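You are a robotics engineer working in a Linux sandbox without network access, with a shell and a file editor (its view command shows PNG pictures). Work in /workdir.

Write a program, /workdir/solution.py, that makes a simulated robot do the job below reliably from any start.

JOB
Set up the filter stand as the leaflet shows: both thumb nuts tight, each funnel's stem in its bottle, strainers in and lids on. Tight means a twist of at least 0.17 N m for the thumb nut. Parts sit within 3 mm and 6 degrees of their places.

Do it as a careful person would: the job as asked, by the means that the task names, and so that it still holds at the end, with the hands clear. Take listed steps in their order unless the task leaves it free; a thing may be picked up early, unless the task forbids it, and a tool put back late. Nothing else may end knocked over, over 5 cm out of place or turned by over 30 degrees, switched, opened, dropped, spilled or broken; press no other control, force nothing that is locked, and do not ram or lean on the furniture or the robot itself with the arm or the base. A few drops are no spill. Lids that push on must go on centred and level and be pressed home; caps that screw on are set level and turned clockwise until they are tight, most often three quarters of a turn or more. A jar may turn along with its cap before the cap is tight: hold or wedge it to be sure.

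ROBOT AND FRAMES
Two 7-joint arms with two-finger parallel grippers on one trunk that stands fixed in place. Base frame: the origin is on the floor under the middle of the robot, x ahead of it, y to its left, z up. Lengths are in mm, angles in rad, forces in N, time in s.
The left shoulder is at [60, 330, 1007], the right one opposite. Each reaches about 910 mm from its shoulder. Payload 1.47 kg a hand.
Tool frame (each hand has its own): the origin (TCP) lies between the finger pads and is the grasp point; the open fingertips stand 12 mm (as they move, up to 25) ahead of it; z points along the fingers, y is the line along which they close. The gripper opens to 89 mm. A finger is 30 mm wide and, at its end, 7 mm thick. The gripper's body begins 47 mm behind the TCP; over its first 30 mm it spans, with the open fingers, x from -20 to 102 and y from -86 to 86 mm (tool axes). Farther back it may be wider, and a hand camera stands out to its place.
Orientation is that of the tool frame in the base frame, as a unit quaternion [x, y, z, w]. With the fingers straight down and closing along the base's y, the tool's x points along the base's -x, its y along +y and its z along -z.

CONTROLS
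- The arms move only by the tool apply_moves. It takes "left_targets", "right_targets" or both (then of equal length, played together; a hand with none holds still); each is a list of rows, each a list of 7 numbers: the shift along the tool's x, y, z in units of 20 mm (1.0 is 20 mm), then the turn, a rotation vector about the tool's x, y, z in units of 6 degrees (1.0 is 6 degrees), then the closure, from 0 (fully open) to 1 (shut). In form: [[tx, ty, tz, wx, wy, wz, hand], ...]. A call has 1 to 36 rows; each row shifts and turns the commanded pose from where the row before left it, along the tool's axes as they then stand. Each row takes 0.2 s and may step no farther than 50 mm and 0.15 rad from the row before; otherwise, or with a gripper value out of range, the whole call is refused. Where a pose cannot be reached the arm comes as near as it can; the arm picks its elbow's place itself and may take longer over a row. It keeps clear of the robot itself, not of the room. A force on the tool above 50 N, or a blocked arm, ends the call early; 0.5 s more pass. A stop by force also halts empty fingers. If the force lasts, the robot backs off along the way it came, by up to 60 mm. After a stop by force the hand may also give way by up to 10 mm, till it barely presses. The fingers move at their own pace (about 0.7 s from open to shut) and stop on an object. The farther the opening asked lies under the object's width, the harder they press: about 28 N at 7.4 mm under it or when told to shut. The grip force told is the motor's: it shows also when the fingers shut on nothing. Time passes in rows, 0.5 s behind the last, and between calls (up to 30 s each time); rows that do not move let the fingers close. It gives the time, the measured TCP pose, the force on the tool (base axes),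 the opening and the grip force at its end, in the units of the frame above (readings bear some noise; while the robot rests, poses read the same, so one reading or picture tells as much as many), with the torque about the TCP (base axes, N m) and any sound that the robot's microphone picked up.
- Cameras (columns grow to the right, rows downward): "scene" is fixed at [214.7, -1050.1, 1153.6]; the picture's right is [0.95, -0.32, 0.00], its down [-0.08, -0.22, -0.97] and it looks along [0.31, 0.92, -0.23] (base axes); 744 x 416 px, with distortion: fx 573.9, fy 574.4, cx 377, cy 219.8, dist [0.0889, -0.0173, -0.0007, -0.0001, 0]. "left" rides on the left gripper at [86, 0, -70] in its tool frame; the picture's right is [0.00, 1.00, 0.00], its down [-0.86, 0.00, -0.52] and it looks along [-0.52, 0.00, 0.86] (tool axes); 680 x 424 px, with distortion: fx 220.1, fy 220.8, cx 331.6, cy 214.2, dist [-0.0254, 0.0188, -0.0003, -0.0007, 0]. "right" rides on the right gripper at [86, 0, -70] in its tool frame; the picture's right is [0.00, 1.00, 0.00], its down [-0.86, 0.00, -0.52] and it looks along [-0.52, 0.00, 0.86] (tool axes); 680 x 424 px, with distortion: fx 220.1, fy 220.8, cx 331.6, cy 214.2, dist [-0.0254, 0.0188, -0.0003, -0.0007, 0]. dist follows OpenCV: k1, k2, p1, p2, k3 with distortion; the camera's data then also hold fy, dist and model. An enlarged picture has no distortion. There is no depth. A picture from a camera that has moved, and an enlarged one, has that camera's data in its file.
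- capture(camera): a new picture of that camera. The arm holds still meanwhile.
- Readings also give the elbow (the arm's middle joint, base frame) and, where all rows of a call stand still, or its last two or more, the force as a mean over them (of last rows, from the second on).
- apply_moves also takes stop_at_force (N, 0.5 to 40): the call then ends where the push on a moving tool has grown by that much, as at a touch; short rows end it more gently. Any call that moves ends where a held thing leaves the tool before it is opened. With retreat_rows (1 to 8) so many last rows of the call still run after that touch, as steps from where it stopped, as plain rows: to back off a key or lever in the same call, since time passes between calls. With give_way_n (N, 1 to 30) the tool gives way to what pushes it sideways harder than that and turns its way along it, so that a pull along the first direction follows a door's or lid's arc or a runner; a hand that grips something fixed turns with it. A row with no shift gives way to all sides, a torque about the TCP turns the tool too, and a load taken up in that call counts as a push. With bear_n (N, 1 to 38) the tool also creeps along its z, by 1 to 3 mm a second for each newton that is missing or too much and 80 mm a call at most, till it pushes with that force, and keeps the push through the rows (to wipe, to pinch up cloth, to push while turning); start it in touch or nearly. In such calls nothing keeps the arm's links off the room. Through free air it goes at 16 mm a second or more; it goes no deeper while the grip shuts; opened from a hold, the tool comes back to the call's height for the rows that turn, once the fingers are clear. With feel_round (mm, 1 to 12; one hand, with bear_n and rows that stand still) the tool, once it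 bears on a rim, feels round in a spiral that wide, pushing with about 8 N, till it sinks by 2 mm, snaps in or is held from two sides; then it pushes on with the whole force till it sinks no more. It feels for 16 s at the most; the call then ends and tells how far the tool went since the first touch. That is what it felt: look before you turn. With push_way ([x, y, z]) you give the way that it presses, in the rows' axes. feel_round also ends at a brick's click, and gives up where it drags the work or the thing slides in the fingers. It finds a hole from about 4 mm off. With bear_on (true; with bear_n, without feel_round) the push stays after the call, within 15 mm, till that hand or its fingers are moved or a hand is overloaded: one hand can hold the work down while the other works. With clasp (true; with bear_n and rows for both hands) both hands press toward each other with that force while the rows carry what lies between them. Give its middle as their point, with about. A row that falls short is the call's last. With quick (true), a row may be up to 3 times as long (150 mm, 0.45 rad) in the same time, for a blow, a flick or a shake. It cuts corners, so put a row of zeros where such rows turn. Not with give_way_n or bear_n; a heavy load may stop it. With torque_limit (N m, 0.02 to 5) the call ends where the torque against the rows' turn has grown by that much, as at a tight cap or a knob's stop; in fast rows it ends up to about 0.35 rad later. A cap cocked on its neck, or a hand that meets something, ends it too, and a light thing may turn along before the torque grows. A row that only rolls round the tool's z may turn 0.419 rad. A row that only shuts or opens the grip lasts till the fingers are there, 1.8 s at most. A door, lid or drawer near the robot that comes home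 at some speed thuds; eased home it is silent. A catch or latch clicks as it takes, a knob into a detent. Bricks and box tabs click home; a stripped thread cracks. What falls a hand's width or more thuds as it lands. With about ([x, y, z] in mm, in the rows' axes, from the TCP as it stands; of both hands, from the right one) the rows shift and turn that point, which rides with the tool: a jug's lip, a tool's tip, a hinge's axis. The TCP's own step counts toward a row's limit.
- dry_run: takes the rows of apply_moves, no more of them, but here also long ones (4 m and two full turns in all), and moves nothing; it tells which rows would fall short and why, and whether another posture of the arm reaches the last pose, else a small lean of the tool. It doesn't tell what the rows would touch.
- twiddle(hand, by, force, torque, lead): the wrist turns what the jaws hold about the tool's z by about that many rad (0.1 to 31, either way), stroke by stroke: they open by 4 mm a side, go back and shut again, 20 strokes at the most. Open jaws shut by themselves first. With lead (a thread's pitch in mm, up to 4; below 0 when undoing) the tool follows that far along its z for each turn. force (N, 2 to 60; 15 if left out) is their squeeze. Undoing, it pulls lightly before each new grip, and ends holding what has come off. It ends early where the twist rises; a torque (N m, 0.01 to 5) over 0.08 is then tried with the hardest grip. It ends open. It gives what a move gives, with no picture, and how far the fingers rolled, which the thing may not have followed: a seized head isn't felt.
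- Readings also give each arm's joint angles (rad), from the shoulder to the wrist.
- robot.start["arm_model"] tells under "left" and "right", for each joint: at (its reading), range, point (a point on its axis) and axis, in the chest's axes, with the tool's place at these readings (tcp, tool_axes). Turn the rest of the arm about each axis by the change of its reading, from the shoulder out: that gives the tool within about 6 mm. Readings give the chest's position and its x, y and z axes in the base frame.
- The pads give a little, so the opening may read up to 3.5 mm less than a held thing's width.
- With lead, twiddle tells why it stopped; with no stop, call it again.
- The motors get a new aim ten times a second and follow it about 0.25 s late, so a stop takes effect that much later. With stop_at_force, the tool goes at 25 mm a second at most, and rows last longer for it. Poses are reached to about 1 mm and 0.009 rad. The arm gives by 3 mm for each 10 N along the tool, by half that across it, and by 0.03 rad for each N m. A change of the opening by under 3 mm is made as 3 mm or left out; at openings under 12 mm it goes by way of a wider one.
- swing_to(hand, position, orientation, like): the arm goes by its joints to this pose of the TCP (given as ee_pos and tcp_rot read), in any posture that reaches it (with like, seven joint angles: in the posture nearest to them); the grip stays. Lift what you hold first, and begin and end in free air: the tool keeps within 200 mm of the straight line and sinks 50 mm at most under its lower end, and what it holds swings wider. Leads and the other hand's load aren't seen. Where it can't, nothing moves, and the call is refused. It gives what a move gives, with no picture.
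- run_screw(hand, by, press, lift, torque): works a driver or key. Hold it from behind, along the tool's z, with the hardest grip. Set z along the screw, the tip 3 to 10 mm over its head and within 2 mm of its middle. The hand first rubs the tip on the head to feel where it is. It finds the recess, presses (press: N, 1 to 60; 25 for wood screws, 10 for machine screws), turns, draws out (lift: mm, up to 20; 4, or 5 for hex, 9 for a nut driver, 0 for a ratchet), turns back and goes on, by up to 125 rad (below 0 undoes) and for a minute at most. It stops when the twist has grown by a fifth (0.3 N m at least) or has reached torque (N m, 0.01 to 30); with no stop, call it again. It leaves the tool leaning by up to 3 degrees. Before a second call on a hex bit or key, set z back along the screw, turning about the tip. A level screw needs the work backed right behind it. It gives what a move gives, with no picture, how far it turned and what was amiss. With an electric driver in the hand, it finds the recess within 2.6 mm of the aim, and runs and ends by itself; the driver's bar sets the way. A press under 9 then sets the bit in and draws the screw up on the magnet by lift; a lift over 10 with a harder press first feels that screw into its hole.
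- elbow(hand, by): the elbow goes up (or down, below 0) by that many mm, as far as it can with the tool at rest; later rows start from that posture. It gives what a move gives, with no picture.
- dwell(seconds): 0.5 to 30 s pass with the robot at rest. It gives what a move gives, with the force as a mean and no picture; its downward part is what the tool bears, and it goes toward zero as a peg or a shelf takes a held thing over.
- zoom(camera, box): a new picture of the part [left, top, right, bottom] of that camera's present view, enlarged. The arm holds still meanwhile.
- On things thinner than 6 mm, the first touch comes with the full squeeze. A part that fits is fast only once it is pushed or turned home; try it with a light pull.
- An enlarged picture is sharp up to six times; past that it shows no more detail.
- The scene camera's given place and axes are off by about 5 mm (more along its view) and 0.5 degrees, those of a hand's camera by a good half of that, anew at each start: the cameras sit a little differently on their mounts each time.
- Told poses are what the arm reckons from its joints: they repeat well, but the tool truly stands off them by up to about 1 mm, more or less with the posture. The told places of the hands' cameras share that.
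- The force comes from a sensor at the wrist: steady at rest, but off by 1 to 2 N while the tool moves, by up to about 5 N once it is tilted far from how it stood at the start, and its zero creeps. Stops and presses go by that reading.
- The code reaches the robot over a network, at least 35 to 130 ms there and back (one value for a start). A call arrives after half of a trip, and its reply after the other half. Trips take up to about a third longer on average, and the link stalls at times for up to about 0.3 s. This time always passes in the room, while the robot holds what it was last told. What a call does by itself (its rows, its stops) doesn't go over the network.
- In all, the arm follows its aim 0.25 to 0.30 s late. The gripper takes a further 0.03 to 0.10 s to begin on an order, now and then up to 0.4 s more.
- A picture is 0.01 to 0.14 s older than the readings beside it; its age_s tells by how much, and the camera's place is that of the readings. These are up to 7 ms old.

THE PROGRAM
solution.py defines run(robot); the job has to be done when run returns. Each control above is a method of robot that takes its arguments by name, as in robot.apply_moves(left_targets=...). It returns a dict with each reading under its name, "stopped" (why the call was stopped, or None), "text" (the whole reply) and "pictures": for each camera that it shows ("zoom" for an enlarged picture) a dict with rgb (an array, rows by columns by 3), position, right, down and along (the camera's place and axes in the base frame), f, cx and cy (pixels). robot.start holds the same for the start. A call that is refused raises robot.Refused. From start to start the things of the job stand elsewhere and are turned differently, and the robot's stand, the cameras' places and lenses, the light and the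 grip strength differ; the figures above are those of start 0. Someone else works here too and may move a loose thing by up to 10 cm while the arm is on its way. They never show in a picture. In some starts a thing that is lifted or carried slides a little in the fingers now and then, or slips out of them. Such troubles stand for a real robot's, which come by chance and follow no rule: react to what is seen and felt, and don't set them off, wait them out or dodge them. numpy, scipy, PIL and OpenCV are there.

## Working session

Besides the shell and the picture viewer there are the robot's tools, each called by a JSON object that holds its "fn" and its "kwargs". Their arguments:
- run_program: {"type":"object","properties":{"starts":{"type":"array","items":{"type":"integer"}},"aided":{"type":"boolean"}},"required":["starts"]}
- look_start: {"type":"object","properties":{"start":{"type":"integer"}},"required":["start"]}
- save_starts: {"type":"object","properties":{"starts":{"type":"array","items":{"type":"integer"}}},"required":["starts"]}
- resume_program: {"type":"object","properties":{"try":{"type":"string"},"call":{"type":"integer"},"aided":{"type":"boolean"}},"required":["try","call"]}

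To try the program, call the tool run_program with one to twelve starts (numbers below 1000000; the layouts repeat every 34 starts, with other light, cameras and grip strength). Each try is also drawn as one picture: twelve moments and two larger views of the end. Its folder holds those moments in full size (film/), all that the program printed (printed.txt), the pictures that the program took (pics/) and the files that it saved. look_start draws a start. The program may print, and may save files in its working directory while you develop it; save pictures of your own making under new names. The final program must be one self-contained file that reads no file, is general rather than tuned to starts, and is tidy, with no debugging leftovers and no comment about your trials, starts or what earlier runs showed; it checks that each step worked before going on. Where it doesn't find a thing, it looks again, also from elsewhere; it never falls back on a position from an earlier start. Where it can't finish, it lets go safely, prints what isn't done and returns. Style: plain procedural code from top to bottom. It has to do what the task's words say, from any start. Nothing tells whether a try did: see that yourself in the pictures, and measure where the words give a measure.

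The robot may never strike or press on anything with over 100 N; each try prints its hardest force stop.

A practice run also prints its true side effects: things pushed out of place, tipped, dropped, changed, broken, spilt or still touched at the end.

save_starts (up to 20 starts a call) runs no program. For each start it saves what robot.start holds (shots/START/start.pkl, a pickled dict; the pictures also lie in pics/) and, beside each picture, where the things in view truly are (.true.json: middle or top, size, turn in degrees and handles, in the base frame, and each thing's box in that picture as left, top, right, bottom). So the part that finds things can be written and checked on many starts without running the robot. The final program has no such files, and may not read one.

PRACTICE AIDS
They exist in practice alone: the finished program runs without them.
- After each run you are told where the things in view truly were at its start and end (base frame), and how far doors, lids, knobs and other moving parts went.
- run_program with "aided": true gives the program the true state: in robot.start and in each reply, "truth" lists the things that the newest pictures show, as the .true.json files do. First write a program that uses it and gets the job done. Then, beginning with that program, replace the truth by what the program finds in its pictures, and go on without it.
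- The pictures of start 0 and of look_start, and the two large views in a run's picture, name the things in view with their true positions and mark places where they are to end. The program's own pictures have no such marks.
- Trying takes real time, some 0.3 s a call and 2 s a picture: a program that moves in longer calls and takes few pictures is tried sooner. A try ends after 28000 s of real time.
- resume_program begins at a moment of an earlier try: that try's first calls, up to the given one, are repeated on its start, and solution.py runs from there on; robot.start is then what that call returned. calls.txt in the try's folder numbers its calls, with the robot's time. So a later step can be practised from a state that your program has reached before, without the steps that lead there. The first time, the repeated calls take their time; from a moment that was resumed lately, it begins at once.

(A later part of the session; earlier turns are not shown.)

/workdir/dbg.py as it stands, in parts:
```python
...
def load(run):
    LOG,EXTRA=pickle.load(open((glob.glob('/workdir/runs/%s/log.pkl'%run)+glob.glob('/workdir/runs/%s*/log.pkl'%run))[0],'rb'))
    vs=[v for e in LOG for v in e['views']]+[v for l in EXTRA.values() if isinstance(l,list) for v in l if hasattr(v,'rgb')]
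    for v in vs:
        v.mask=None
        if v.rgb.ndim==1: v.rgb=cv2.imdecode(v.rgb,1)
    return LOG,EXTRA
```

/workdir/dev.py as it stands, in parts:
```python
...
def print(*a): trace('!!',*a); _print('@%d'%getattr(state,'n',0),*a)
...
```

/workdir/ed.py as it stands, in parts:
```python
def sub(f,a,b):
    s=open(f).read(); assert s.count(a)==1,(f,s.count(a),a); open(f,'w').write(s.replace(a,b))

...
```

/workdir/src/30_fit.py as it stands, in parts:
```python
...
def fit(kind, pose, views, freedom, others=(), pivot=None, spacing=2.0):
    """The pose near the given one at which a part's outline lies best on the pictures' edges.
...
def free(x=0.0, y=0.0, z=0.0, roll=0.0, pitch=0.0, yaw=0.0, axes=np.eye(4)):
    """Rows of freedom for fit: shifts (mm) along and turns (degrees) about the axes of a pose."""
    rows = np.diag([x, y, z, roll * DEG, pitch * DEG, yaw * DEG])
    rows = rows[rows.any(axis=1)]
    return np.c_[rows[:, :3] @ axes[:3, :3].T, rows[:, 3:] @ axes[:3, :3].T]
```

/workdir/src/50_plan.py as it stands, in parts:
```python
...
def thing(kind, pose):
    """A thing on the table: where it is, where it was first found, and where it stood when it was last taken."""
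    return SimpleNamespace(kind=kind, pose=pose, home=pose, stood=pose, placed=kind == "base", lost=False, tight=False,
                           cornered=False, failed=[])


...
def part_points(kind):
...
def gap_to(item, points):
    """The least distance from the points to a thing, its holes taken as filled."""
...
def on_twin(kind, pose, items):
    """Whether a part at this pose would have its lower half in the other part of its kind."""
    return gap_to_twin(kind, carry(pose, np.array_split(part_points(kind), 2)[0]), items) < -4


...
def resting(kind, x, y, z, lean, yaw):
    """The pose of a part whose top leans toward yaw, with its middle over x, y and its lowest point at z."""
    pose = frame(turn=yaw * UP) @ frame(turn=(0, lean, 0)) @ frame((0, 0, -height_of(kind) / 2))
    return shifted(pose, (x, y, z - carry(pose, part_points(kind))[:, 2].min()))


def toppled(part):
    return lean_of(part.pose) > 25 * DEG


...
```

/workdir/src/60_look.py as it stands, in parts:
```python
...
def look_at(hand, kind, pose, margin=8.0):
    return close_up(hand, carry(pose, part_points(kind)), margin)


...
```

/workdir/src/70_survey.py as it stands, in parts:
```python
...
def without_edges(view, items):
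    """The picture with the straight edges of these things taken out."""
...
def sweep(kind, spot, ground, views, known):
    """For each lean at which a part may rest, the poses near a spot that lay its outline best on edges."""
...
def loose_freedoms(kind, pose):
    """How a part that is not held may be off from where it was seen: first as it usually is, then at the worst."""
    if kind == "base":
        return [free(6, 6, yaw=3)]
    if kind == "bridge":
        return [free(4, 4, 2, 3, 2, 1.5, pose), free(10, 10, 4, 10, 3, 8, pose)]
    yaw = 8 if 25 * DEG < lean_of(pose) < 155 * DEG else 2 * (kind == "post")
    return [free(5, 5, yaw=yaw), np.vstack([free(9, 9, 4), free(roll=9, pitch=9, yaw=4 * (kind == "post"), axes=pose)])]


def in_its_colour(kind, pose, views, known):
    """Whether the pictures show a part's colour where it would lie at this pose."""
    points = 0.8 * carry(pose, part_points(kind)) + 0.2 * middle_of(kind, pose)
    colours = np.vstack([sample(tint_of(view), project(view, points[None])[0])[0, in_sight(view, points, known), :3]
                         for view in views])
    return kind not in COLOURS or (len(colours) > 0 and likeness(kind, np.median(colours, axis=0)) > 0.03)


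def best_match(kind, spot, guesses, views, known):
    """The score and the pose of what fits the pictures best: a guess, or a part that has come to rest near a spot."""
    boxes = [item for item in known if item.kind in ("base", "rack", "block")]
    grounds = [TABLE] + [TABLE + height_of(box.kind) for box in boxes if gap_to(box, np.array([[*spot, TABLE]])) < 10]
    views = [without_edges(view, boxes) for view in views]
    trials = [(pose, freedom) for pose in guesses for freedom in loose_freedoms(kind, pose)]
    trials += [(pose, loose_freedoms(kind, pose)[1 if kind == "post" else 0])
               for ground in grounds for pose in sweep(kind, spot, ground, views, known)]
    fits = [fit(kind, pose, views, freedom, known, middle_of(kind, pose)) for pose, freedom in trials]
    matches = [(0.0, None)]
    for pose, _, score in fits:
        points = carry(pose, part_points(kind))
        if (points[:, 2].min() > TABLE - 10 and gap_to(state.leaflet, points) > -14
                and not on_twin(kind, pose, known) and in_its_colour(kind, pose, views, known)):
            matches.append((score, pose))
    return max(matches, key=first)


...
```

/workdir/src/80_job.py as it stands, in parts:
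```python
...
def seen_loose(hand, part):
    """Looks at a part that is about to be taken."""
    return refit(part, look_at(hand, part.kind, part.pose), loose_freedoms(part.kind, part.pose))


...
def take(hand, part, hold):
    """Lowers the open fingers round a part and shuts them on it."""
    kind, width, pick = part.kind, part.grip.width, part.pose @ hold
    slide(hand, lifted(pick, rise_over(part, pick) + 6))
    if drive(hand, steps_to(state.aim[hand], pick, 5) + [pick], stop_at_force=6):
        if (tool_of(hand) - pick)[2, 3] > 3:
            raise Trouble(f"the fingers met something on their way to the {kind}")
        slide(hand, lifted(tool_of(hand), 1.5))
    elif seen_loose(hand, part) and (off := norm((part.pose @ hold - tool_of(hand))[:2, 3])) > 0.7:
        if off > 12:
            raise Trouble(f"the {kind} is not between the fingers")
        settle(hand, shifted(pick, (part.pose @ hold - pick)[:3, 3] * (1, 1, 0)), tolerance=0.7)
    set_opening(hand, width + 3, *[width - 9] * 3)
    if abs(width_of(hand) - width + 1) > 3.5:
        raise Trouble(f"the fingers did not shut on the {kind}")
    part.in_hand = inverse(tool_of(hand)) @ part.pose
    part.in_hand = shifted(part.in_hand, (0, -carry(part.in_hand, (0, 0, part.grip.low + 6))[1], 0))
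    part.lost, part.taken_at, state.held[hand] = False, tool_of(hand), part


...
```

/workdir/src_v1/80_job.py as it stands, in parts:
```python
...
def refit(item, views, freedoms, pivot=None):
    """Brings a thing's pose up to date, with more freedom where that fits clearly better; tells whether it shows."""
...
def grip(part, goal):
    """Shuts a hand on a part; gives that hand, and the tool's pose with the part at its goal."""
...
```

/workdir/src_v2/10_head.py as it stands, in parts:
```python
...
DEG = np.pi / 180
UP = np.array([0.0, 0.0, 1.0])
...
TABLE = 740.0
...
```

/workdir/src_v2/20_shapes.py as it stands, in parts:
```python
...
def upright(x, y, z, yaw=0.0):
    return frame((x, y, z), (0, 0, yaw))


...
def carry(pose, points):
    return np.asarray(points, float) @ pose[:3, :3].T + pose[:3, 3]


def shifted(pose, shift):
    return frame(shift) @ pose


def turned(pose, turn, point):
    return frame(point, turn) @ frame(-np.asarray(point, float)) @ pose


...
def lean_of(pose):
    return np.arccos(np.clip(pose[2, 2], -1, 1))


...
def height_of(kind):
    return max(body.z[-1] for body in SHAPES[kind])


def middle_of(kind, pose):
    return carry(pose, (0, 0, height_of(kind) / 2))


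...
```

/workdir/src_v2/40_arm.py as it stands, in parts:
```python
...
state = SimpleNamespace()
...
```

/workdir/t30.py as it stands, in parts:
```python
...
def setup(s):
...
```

View /workdir/v/a.png

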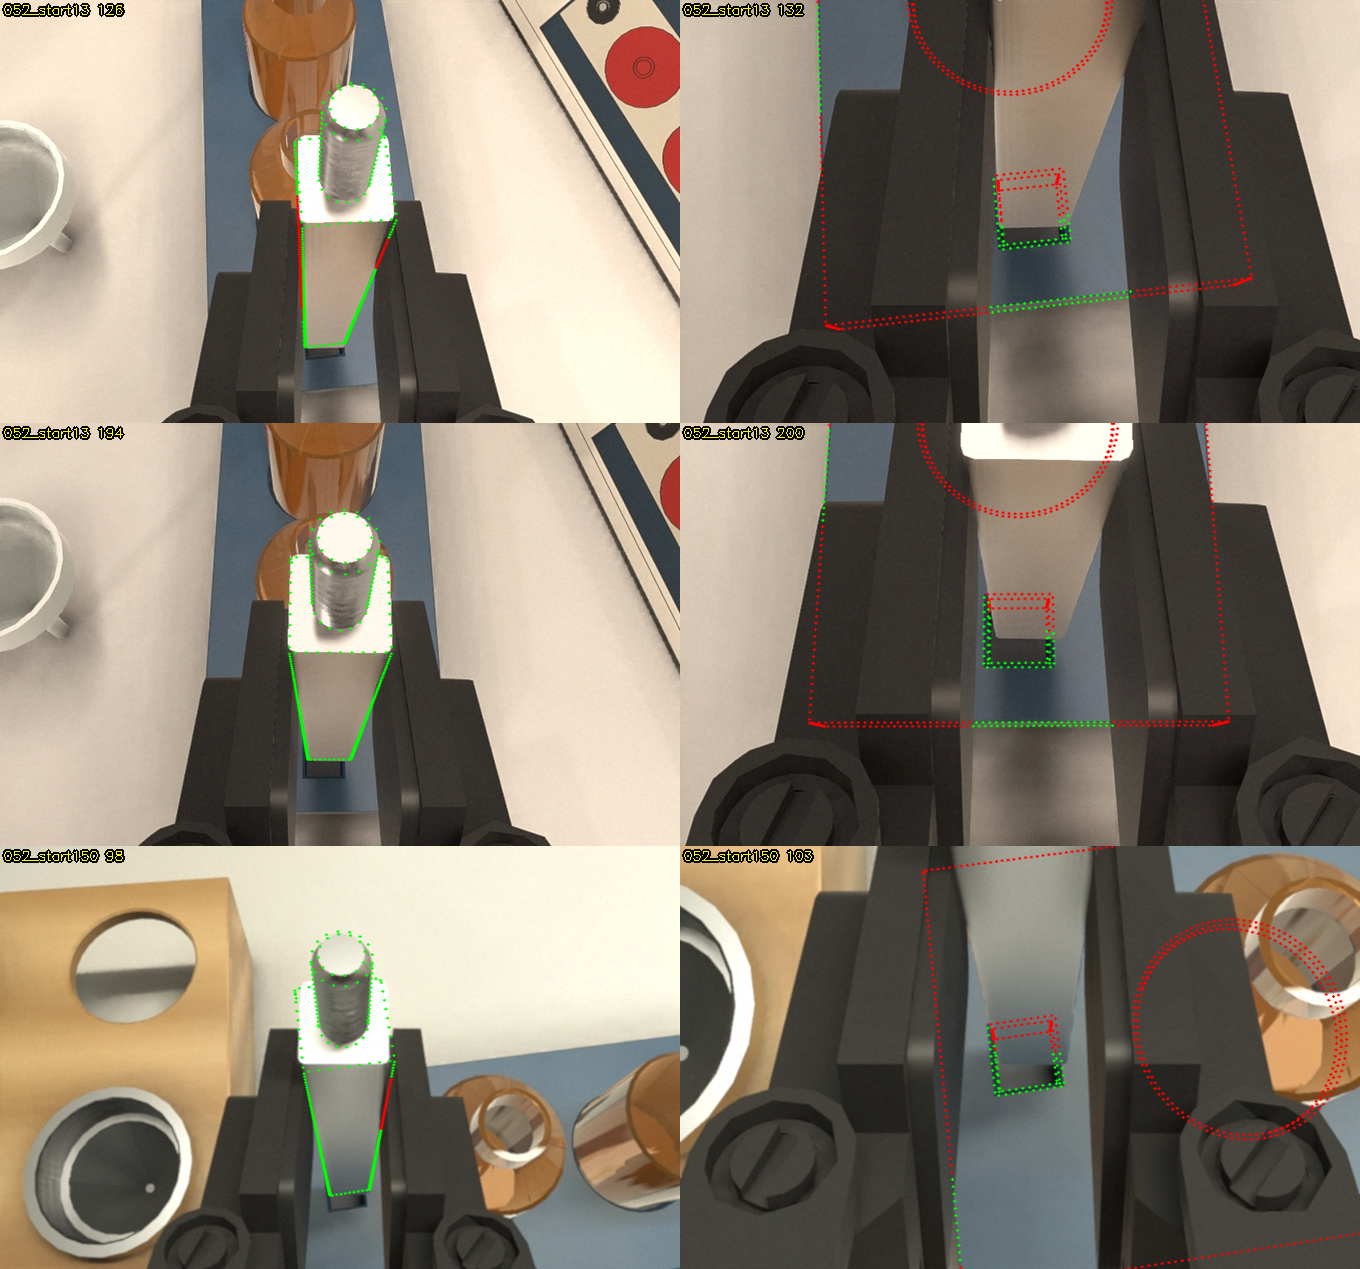

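```bash
cd /workdir; cat > /tmp/e.py <<'E'
from ed import sub
sub('src/80_job.py','''    part.in_hand = shifted(part.in_hand, (0, -carry(part.in_hand, (0, 0, part.grip.low + 6))[1], 0))
''','''    gripped = carry(part.in_hand, (0, 0, part.grip.low + 6))
    squared = np.cross(part.in_hand[:3, :3] @ hold[:3, 1], (0, 1, 0)) * (kind == "post")
    part.in_hand = shifted(turned(part.in_hand, squared, gripped), (0, -gripped[1], 0))
''')
sub('src/80_job.py','''    """Lowers the open fingers round a part and shuts them on it."""''','''    """Lowers the open fingers round a part and shuts them, which centres it and turns a post square to the pads."""''')
sub('src/80_job.py','''    """Looks at a part that is about to be taken."""
    return refit(part, look_at(hand, part.kind, part.pose), loose_freedoms(part.kind, part.pose))
''','''    """Looks at a part that is about to be taken. One picture can't tell how high a toppled post lies."""
    freedoms = loose_freedoms(part.kind, part.pose)[:1 if part.kind == "post" and toppled(part) else 2]
    return refit(part, look_at(hand, part.kind, part.pose), freedoms)
''')
sub('src/70_survey.py','''    yaw = 8 if 25 * DEG''','''    if kind == "post" and lean_of(pose) > 15 * DEG:
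        level_edge = upright(0, 0, 0, np.arctan2(pose[1, 2], pose[0, 2]))
        return [free(5, 5, yaw=5), free(9, 9, 4, 0, 9, 8, level_edge)]
    yaw = 8 if 25 * DEG''')
sub('src/70_survey.py','''def best_match(kind, spot, guesses, views, known):
    """The score and the pose of what fits the pictures best: a guess, or a part that has come to rest near a spot."""
    boxes = [item for item in known if item.kind in ("base", "rack", "block")]
    grounds = [TABLE] + [TABLE + height_of(box.kind) for box in boxes if gap_to(box, np.array([[*spot, TABLE]])) < 10]
    views = [without_edges(view, boxes) for view in views]
    trials = [(pose, freedom) for pose in guesses for freedom in loose_freedoms(kind, pose)]
    trials += [(pose, loose_freedoms(kind, pose)[1 if kind == "post" else 0])
               for ground in grounds for pose in sweep(kind, spot, ground, views, known)]
    fits = [fit(kind, pose, views, freedom, known, middle_of(kind, pose)) for pose, freedom in trials]
    matches = [(0.0, None)]
    for pose, _, score in fits:
        points = carry(pose, part_points(kind))
        if (points[:, 2].min() > TABLE - 10 and gap_to(state.leaflet, points) > -14
                and not on_twin(kind, pose, known) and in_its_colour(kind, pose, views, known)):
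            matches.append((score, pose))
    return max(matches, key=first)
''','''def best_fit(kind, trials, views, known):
    """The score and the pose of the best fit at which a part can be, of those from each (pose, freedom)."""
    matches = [(0.0, None)]
    for pose, freedom in trials:
        pose, _, score = fit(kind, pose, views, freedom, known, middle_of(kind, pose))
        points = carry(pose, part_points(kind))
        if (points[:, 2].min() > TABLE - 10 and gap_to(state.leaflet, points) > -14
                and not on_twin(kind, pose, known) and in_its_colour(kind, pose, views, known)):
            matches.append((score, pose))
    return max(matches, key=first)


def best_match(kind, spot, guesses, views, known):
    """The score and the pose of what fits the pictures best: a guess, or a part that has come to rest near a spot."""
    boxes = [item for item in known if item.kind in ("base", "rack", "block")]
    grounds = [TABLE] + [TABLE + height_of(box.kind) for box in boxes if gap_to(box, np.array([[*spot, TABLE]])) < 10]
    views = [without_edges(view, boxes) for view in views]
    match = best_fit(kind, [(pose, ways) for pose in guesses for ways in loose_freedoms(kind, pose)], views, known)
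    if match[0] > 0.45:
        return match
    trials = [(pose, loose_freedoms(kind, pose)[1 if kind == "post" else 0])
              for ground in grounds for pose in sweep(kind, spot, ground, views, known)]
    return max(match, best_fit(kind, trials, views, known), key=first)
''')
E
python3 -c "exec(open('/tmp/e.py').read())"
cat > t65.py <<'E'
# planar close-look scores of lying posts, from the three-view match redone
exec(open('t30.py').read().split("if __name__")[0])
for run,pairs in (('052_start1',((104,105),(104,107))),('052_start4',((55,56),(55,58))),('052_start158',((115,116),(119,120))),('052_start13',((85,86),(85,88),(111,112),(111,116))),('052_start150',((84,85),(84,87)))):
    LOG,_=load(run); setup(int(run.split('start')[1])%34)
    for m,i in pairs:
        e=LOG[m]; p=e['result'][0]; known=[thing(o.kind,o.pose) for o in e['others']]
        p=resting('post',*middle_of('post',p)[:2],TABLE,90*DEG,np.arctan2(p[1,2],p[0,2]))
        s,p=best_fit('post',[(p,loose_freedoms('post',p)[1])],e['views'],known)
        p=shifted(p,max(0,TABLE-carry(p,part_points('post'))[:,2].min()-0.5)*UP)
        r=fit('post',p,LOG[i]['views'],loose_freedoms('post',p)[0],known,None,1.0)
        print(run,m,i,'%.2f'%s,middle_of('post',p).round(1),'%.1f'%(lean_of(p)/DEG),'->',middle_of('post',r[0]).round(1),'%.2f %.2f'%r[1:])
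E
python3 t65.py
```

```text
052_start1 104 105 0.50 [ 597.2 -359.4  746.9] 89.7 -> [ 598.6 -360.   746.9] 0.45 0.30
052_start1 104 107 0.50 [ 597.2 -359.4  746.9] 89.7 -> [ 598.4 -359.3  746.9] 0.28 0.23
052_start4 55 56 0.47 [ 541.6 -347.6  746.5] 90.0 -> [ 540.8 -347.4  746.5] 0.54 0.42
052_start4 55 58 0.47 [ 541.6 -347.6  746.5] 90.0 -> [ 541.3 -347.4  746.5] 0.29 0.23
052_start158 115 116 0.33 [ 711.6 -340.8  746.6] 89.9 -> [ 711.6 -342.2  746.6] 0.49 0.36
052_start158 119 120 0.28 [ 711.6 -340.7  746.9] 89.7 -> [ 710.7 -342.2  746.9] 0.45 0.30
052_start13 85 86 0.42 [ 563.8 -208.8  746.5] 90.1 -> [ 563.1 -211.6  746.5] 0.52 0.42
052_start13 85 88 0.42 [ 563.8 -208.8  746.5] 90.1 -> [ 565.6 -211.   746.5] 0.34 0.29
052_start13 111 112 0.41 [ 560.  -192.8  746.6] 90.1 -> [ 561.4 -194.8  746.6] 0.53 0.39
052_start13 111 116 0.41 [ 560.  -192.8  746.6] 90.1 -> [ 561.5 -192.7  746.6] 0.56 0.32
052_start150 84 85 0.46 [ 603.1 -240.8  746.5] 90.0 -> [ 600.8 -241.2  746.5] 0.50 0.37
052_start150 84 87 0.46 [ 603.1 -240.8  746.5] 90.0 -> [ 601.  -241.3  746.5] 0.48 0.27
```

```bash
cd /workdir && cat build.sh && wc -l src/*.py && ls
```

```text
#!/bin/bash
# build.sh            -> final ; build.sh dev [extra.py] -> with dev wrapper
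cd /workdir
if [ -z "$1" ]; then cat src/[1-9]*.py > solution.py; else cat src/[1-9]*.py dev.py $2 > solution.py; fi
python3 -m py_compile solution.py && wc -l solution.py
   23 src/10_head.py
  187 src/20_shapes.py
  159 src/30_fit.py
  230 src/40_arm.py
  382 src/50_plan.py
   64 src/60_look.py
  186 src/65_find.py
  215 src/70_survey.py
  364 src/80_job.py
   34 src/90_run.py
 1844 total
__pycache__
a.out
all.txt
b.out
build.sh
cam.py
chk.py
dbg.py
dev.py
drops.pkl
e1.py
e2.py
e3.py
ed.py
exp_lib.py
failsrange(0_34_2).pkl
failsrange(1_34_2).pkl
leaf.pkl
lib.py
lint.py
m.py
meas.py
mont.py
o1.txt
o2.txt
pics
prof
rs.sh
runs
sf.py
shots
show.py
solution.py
src
src_v1
src_v2
st.sh
start0
t1.py
t10.py
t11.py
t12.py
t13.py
t14.py
t15.py
t16.py
t2.py
t20.py
t21.py
t22.py
t23.py
t24.py
t25.py
t26.py
t27.py
t28.py
t3.py
t30.out
t30.py
t31.py
t32.py
t33.py
t33b.py
t33c.py
t33d.py
t34.py
t35.py
t36.py
t37.py
t38.py
t4.py
t40.py
t41.py
t42.py
t43.py
t44.py
t45.py
t46.py
t47.py
t48.py
t49.py
t5.py
t50.py
t51.py
t52.py
t53.py
t54.py
t55.py
t56.py
t57.py
t58.py
t59.py
t6.py
t60.py
t61.py
t62.py
t63.py
t64.py
t65.py
t7.py
t8.py
t9.py
tags.py
tr.py
tw.sh
v
x0.py
x1.py
x2.py
x3.py
x4.py
x5.py
x6.py
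x7.py
x8.py
x9.py
xq.py
```

```bash
cd /workdir && ./build.sh && cat src/10_head.py src/20_shapes.py src/30_fit.py
```

```text
1844 solution.py
"""Sets up the filter stand in the leaflet's order: bottles, posts, bridge, nuts, funnels, strainers, lids.

Lengths are in mm, angles in rad. A pose is a 4 x 4 matrix; a part's own frame has its origin
under the middle of its foot and z up.
"""
import collections
import functools
import itertools
import operator
from types import SimpleNamespace

import cv2
import numpy as np
from scipy import ndimage
from scipy.spatial import distance
from scipy.spatial.transform import Rotation

DEG = np.pi / 180
UP = np.array([0.0, 0.0, 1.0])
HANDS = ("left", "right")
TABLE = 740.0
first = operator.itemgetter(0)


# ---------------------------------------------------------------- poses

def frame(position=(0, 0, 0), turn=(0, 0, 0)):
    pose = np.eye(4)
    pose[:3, :3] = Rotation.from_rotvec(np.array(turn, float)).as_matrix()
    pose[:3, 3] = position
    return pose


def upright(x, y, z, yaw=0.0):
    return frame((x, y, z), (0, 0, yaw))


def inverse(pose):
    return np.linalg.inv(pose)


def carry(pose, points):
    return np.asarray(points, float) @ pose[:3, :3].T + pose[:3, 3]


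def shifted(pose, shift):
    return frame(shift) @ pose


def turned(pose, turn, point):
    return frame(point, turn) @ frame(-np.asarray(point, float)) @ pose


def turn_of(pose):
    return Rotation.from_matrix(pose[:3, :3]).as_rotvec()


def yaw_of(pose):
    return np.arctan2(pose[1, 0], pose[0, 0])


def lean_of(pose):
    return np.arccos(np.clip(pose[2, 2], -1, 1))


def wrap(angle, period=2 * np.pi):
    return (angle + period / 2) % period - period / 2


def norm(vectors):
    return np.linalg.norm(vectors, axis=-1)


# ---------------------------------------------------------------- shapes of the parts

def lathe(levels, x=0.0, y=0.0, solid=True):
    """A round body or hole; levels are (z, radius)."""
    z, radius = np.array(levels, float).T
    return SimpleNamespace(round=True, z=z, a=radius, b=radius, at=np.array([x, y, 0.0]), solid=solid)


def prism(levels, x=0.0, y=0.0, solid=True):
    """A four-sided body or hole; levels are (z, half length, half width)."""
    z, a, b = np.array(levels, float).T
    return SimpleNamespace(round=False, z=z, a=a, b=b, at=np.array([x, y, 0.0]), solid=solid)


POST_X, BOTTLE_X = 88.0, 36.0
SHAPES = {
    "base": [prism([(0, 108, 48), (24, 108, 48)])]
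    + [lathe([(18, 24.6), (23, 24.6), (24, 25.6)], s * BOTTLE_X, solid=False) for s in (-1, 1)]
    + [prism([(6, 7.2, 7.2), (23, 7.2, 7.2), (24, 8.2, 8.2)], s * POST_X, solid=False) for s in (-1, 1)],
    "bridge": [prism([(0, 106, 29), (12, 106, 29)])]
    + [lathe([(0, 23.2), (11, 23.2), (12, 24.2)], s * BOTTLE_X, solid=False) for s in (-1, 1)]
    + [lathe([(0, 4.7), (11, 4.7), (12, 5.7)], s * POST_X, solid=False) for s in (-1, 1)],
    "bottle": [lathe([(0, 24), (64, 24), (78, 11.3), (92, 11.3)]), lathe([(78, 9.3), (92, 9.3)], solid=False)],
    "post": [prism([(0, 6.95, 6.95), (146.5, 6.95, 6.95)]), lathe([(146.5, 3.85), (169, 3.85), (170, 2.9)])],
    "nut": [lathe([(0, 12.2), (13, 12.2)]), lathe([(0, 4.2), (13, 4.2)], solid=False)],
    "funnel": [lathe([(0, 3.5), (34, 3.7), (64, 22.7), (68.3, 22.7)]), lathe([(68.3, 27), (82, 27)]),
               lathe([(34, 2.6), (69.5, 21.3), (69.6, 24.4), (81, 24.4), (82, 25.3)], solid=False)],
    "strainer": [lathe([(0, 2), (32, 20.5)]), lathe([(32, 24), (40.3, 24)]), lathe([(40.3, 27), (51, 27)]),
                 lathe([(1, 1.6), (33.2, 19.4), (33.4, 22), (51, 23.3)], solid=False)],
    "lid": [lathe([(0, 22), (6, 22)]), lathe([(6, 27), (9.5, 27), (12, 7), (26.6, 7)])],
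    "leaflet": [prism([(-30, 140, 215), (0, 140, 215), (270, 0, 215)])],
    "block": [prism([(0, 55, 45), (26, 55, 45)])],
    "rack": [prism([(0, 78, 78), (78, 78, 78)])]
    + [lathe([(72, 23.5), (78, 23.5)], 40 * s, 40 * t, solid=False) for s in (-1, 1) for t in (-1, 1)],
}

# The edges of one fully open finger that stand out against the table, in the tool frame.
FINGER_EDGES = np.array([[(-10, 44.4, 10.15), (10, 44.4, 10.15)], [(-14.5, 44.4, -8), (-14.5, 44.4, 7)],
                         [(14.1, 47.4, 11.13), (14.1, 50.4, 11.13)], [(16, 51.3, 0), (16, 51.3, 9)]])


def height_of(kind):
    return max(body.z[-1] for body in SHAPES[kind])


def middle_of(kind, pose):
    return carry(pose, (0, 0, height_of(kind) / 2))


def depth_in(body, points):
    """About how deep the points lie in a body; below zero outside of it."""
    x, y, z = np.moveaxis(points - body.at, -1, 0)
    a, b = np.interp(z, body.z, body.a), np.interp(z, body.z, body.b)
    side = a - np.hypot(x, y) if body.round else np.minimum(a - abs(x), b - abs(y))
    beyond = 0 if body.solid else 1.0
    return np.minimum(side, np.minimum(z - body.z[0], body.z[-1] - z) + beyond)


def hidden(kind, points, eye):
    """Which points (in a part's frame) that part hides from the eye."""
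    way = eye - points
    way /= norm(way)[:, None]
    samples = points[:, None] + way[:, None] * (0.6 * 1.13 ** np.arange(48))[:, None]
    inside = np.zeros(samples.shape[:2], bool)
    for body in SHAPES[kind]:
        if body.solid:
            inside |= depth_in(body, samples) > 0.12
        else:
            inside &= depth_in(body, samples) < -0.12
    return inside.any(axis=1)


def outline(kind, eye, spacing):
    """Points and directions of the edges that a part shows to an eye given in its frame."""
    points, ways = [], []

    def line(p, q):
        count = max(1, int(norm(q - p) / spacing))
        if norm(q - p) > 2:
            points.append(p + np.outer((np.arange(count) + 0.5) / count, q - p))
            ways.append(np.tile((q - p) / norm(q - p), (count, 1)))

    if kind == "fingers":
        for ends in np.vstack([FINGER_EDGES, FINGER_EDGES * (1, -1, 1)]):
            line(*ends)
        return np.vstack(points), np.vstack(ways)
    for body in SHAPES[kind]:
        if body.round:
            offset = eye - body.at
            for z, radius in zip(body.z, body.a):
                angle = np.linspace(0, 2 * np.pi, max(10, int(2 * np.pi * radius / spacing)), endpoint=False)
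                points.append(body.at + np.c_[radius * np.cos(angle), radius * np.sin(angle), z + 0 * angle])
                ways.append(np.c_[-np.sin(angle), np.cos(angle), 0 * angle])
            for i in range(len(body.z) - 1 if body.solid else 0):
                slope = (body.a[i + 1] - body.a[i]) / (body.z[i + 1] - body.z[i])
                cosine = (body.a[i] + slope * (offset[2] - body.z[i])) / (norm(offset[:2]) + 1e-6)
                for sign in (-1, 1) if abs(cosine) < 1 else ():
                    angle = np.arctan2(offset[1], offset[0]) + sign * np.arccos(cosine)
                    line(*[body.at + (body.a[j] * np.cos(angle), body.a[j] * np.sin(angle), body.z[j])
                           for j in (i, i + 1)])
        else:
            corners = [[body.at + (s * a, t * b, z) for s, t in ((1, 1), (-1, 1), (-1, -1), (1, -1))]
                       for z, a, b in zip(body.z, body.a, body.b)]
            for i, k in itertools.product(range(len(corners)), range(4)):
                line(corners[i][k - 1], corners[i][k])
                if i:
                    line(corners[i - 1][k], corners[i][k])
    points, ways = np.vstack(points), np.vstack(ways)
    seen = ~hidden(kind, points, eye)
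    return points[seen], ways[seen]


def tip_reach(width):
    """How far the fingertips stand ahead of the TCP at this opening."""
    return np.sqrt(55.0 ** 2 - (width / 2 - 9.0) ** 2) - 30.0


def hand_boxes(width):
    """The camera and the gripper as boxes (low corner, high corner) in the tool frame."""
    tip, half = tip_reach(width), width / 2
    boxes = [((60, -24, -105), (104, 24, -55)), ((-38, -62, -200), (38, 62, -62)), ((-20, -45, -62), (20, 45, -47)),
             ((-56, -22, -132), (-38, 22, -77))]
    for sign in (-1, 1):
        for x, inner, outer, back, front in ((15, 0, 8, 22, 0), (15, 0, 13, 42, 22), (14, 2, 28, 62, 40),
                                             (16, -half + 10, 40, 95, 58)):
            y = sorted((sign * (half + inner), sign * (half + outer)))
            boxes.append(((-x, y[0], tip - back), (x, y[1], tip - front)))
    return np.array(boxes, float)


def behind_boxes(boxes, points, eye):
    way = (points - eye)[:, None]
    way = np.where(abs(way) < 1e-9, 1e-9, way)
    low, high = (boxes[:, 0] - eye) / way, (boxes[:, 1] - eye) / way
    enter, leave = np.minimum(low, high).max(axis=2), np.maximum(low, high).min(axis=2)
    return ((enter < leave) & (enter < 1) & (leave > 0)).any(axis=1)


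# ---------------------------------------------------------------- fitting shapes to pictures

def project(view, points):
    """Pixels and depths of points of the room."""
    local = carry(inverse(view.pose), points)
    depth = local[..., 2]
    x, y = np.moveaxis(local[..., :2] / np.maximum(depth, 1.0)[..., None], -1, 0)
    k1, k2, p1, p2, k3 = view.dist
    r2 = np.minimum(x * x + y * y, 4.0)
    gain = 1 + r2 * (k1 + r2 * (k2 + r2 * k3))
    u = x * gain + 2 * p1 * x * y + p2 * (r2 + 2 * x * x)
    v = y * gain + p1 * (r2 + 2 * y * y) + 2 * p2 * x * y
    pixels = np.stack([view.fx * u + view.cx, view.fy * v + view.cy], axis=-1)
    return np.where(depth[..., None] > 10, pixels, -1e4), depth


def pinhole(view):
    """The matrix that takes points of the room to an enlarged picture's pixels, times their depths."""
    return np.array([[view.fx, 0, view.cx], [0, view.fy, view.cy], [0, 0, 1]]) @ inverse(view.pose)[:3]


def sample(image, pixels):
    return cv2.remap(image, pixels.astype(np.float32), None, cv2.INTER_LINEAR)


def make_view(picture, correction, tool=None, width=0.0):
    told = np.eye(4)
    told[:3] = np.c_[picture["right"], picture["down"], picture["along"], picture["position"]]
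    told[:3, :3] = Rotation.from_matrix(told[:3, :3]).as_matrix()
    return SimpleNamespace(told=told, pose=told @ correction, tool=tool, width=width, rgb=picture["rgb"],
                           fx=picture["f"], fy=picture.get("fy", picture["f"]), cx=picture["cx"], cy=picture["cy"],
                           dist=picture.get("dist", (0, 0, 0, 0, 0)), tint=None, mask=None)


def slopes_of(view):
    """The picture's colour slopes along its columns and rows, and the slope that mere grain gives."""
    smooth = cv2.GaussianBlur(view.rgb.astype(np.float32), (0, 0), 1.0)
    light = cv2.blur(smooth.mean(axis=2), (31, 31))[..., None] + 40
    du, dv = (cv2.Scharr(smooth, cv2.CV_32F, i, 1 - i) / (32 * light) for i in (1, 0))
    return du, dv, max(0.004, 3 * np.percentile(norm(du[::3, ::3]), 40))


def in_sight(view, points, others=()):
    """Which points the picture shows, neither behind the gripper nor behind one of the other parts."""
    pixels, _ = project(view, points)
    size = np.array(view.rgb.shape[1::-1])
    seen = ((pixels > 3) & (pixels < size - 4)).all(axis=1)
    eye = view.pose[:3, 3]
    if view.tool is not None:
        local = inverse(view.tool)
        seen &= ~behind_boxes(hand_boxes(view.width)[1:], carry(local, points), carry(local, eye))
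    for other in others:
        local = inverse(other.pose)
        if seen.any():
            seen[seen] = ~hidden(other.kind, carry(local, points[seen]), carry(local, eye))
    return seen


def find_edges(view, slopes, kind, pose, reach, others, spacing):
    """For each visible point of a part's outline: the picture's edges within reach across it.

    Gives the points, the direction in the room in which each is measured, the edges' offsets (mm), their weights,
    the size of a pixel there and how many points crowd there; None if the part is out of sight.
    """
    points, ways = outline(kind, carry(inverse(pose), view.pose[:3, 3]), spacing)
    points, ways = carry(pose, points), ways @ pose[:3, :3].T
    across = np.cross(ways, points - view.pose[:3, 3])
    seen = in_sight(view, points, others) & (norm(across) > 0.15 * norm(points - view.pose[:3, 3]))
    if seen.sum() < 8:
        return None
    points, ways, across = points[seen], ways[seen], across[seen] / norm(across[seen])[:, None]
    pixels, _ = project(view, points)
    along = project(view, points + 0.1 * ways)[0] - pixels
    along /= norm(along)[:, None]
    normal = along[:, ::-1] * (1, -1)
    scale = ((project(view, points + 0.1 * across)[0] - pixels) * normal).sum(axis=1) * 10
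    normal, scale = normal * np.sign(scale)[:, None], abs(scale)
    count = int(min(120, reach * np.median(scale))) + 4
    steps = np.arange(-count, count + 1)
    du, dv, grain = slopes
    line = pixels[:, None] + steps[:, None] * normal[:, None]
    gu, gv = [sum(sample(d, line + t * along[:, None]) for t in (-1.5, 0, 1.5)) / 3 for d in (du, dv)]
    strength = norm(gu * normal[:, None, :1] + gv * normal[:, None, 1:])
    askew = norm(gu * along[:, None, :1] + gv * along[:, None, 1:])
    before, here, after = strength[:, :-2], strength[:, 1:-1], strength[:, 2:]
    weight = here ** 2 / (here ** 2 + grain ** 2 + 6 * askew[:, 1:-1] ** 2) * (0.6 + 0.4 * here / (here + 6 * grain))
    weight *= (here > before) & (here >= after)
    weight *= 1 if view.mask is None else sample(view.mask, line[:, 1:-1])
    offset = steps[1:-1] + 0.5 * (before - after) / np.minimum(before - 2 * here + after, -1e-9)
    best = np.argsort(-weight, axis=1)[:, :int(5 + reach)]
    weight, offset = np.take_along_axis(weight, best, 1), np.take_along_axis(offset, best, 1)
    crowd = np.exp(-0.5 * (distance.cdist(pixels, pixels) / (2.5 * scale)) ** 2).sum(axis=0)
    return points, across, np.where(weight > 0, offset, 0) / scale[:, None], weight, 1 / scale, crowd


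def agreement(moves, offset, weight, width):
    """How well each outline point, moved across by so much, lies on an edge of the picture."""
    return weight * np.exp(-0.5 * ((offset - moves[..., None]) / width[:, None]) ** 2)


def fit(kind, pose, views, freedom, others=(), pivot=None, spacing=2.0):
    """The pose near the given one at which a part's outline lies best on the pictures' edges.

    freedom has a row (shift, turn) for each way in which the part may be off, as long as it may be off.
    Gives the pose, the share of the visible outline that lies on edges, and a warier share,
    in which lines that crowd count once and a short outline counts for little.
    """
    freedom = np.array(freedom, float)
    pivot = carry(pose, (0, 0, height_of(kind))) if pivot is None else pivot
    random, pictures = np.random.default_rng(0), [(view, slopes_of(view)) for view in views]
    start, total, score, wary = pose, np.zeros(len(freedom)), 0.0, 0.0
    size = np.mean(norm(carry(pose, outline(kind, np.array([90.0, 0, 400]), 6)[0]) - pivot))
    reach = (norm(freedom[:, :3]) + 1.3 * size * norm(freedom[:, 3:])).max() * 1.3
    for stage, widths in enumerate(((1.0, 0.7), (0.6, 0.4), (0.3, 0.25, 0.2))):
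        found = [find_edges(*picture, kind, pose, (reach, 3.0, 1.5)[stage], others, spacing * (1.5, 1, 1)[stage])
                 for picture in pictures]
        found = [edges for edges in found if edges is not None]
        if not found:
            return start, 0.0, 0.0
        columns = min(edges[2].shape[1] for edges in found)
        points, across, pixel, crowd = (np.concatenate([edges[i] for edges in found]) for i in (0, 1, 4, 5))
        offset, weight = (np.vstack([edges[i][:, :columns] for edges in found]) for i in (2, 3))
        centre = pivot + total @ freedom[:, :3]
        effect = np.c_[across, np.cross(points - centre, across)] @ freedom.T
        trials = np.zeros((1, len(freedom)))
        if stage == 0:
            trials = np.vstack([trials, random.uniform(-1, 1, (400 * len(freedom), len(freedom)))])
            trials[1::2] *= 0.5
            blur = np.hypot(max(0.8, reach / 10), 0.6 * pixel)
            grid = np.linspace(-reach * 1.5, reach * 1.5, 121)
            table = agreement(np.tile(grid[:, None], (1, len(points))), offset, weight, blur).max(axis=2)
            index = np.clip(np.rint((trials @ effect.T - grid[0]) / (grid[1] - grid[0])), 0, 120).astype(int)
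            trials = trials[np.argsort(-table[index, np.arange(len(points))].sum(axis=1))[:10]]
        elif stage == 1:
            nudge = 1.0 / np.maximum(abs(effect).mean(axis=0) * 1.5, 1.0)
            trials = np.vstack([trials, np.diag(nudge), -np.diag(nudge)])
        for width in np.repeat(widths, 3):
            blur = np.hypot(width, 0.5 * pixel)
            match = agreement(trials @ effect.T, offset, weight, blur)
            pull = match / (match.sum(axis=2, keepdims=True) + 0.1) * weight / blur[:, None] ** 2
            stiffness = np.einsum("ni,tn,nj->tij", effect, pull.sum(axis=2), effect, optimize=True)
            force = (pull * offset).sum(axis=2) @ effect - 4 * total
            trials = np.linalg.solve(stiffness + 4 * np.eye(len(freedom)), force[..., None])[..., 0]
        matches = agreement(trials @ effect.T, offset, weight, blur).max(axis=2)
        scores = matches.mean(axis=1)
        step = trials[scores.argmax()] @ freedom
        total = total + trials[scores.argmax()]
        pose = shifted(turned(pose, step[3:], centre), step[:3])
        score, wary = scores.max(), (matches[scores.argmax()] / crowd).sum() / ((1 / crowd).sum() + 12)
    return pose, score, wary


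def free(x=0.0, y=0.0, z=0.0, roll=0.0, pitch=0.0, yaw=0.0, axes=np.eye(4)):
    """Rows of freedom for fit: shifts (mm) along and turns (degrees) about the axes of a pose."""
    rows = np.diag([x, y, z, roll * DEG, pitch * DEG, yaw * DEG])
    rows = rows[rows.any(axis=1)]
    return np.c_[rows[:, :3] @ axes[:3, :3].T, rows[:, 3:] @ axes[:3, :3].T]
```

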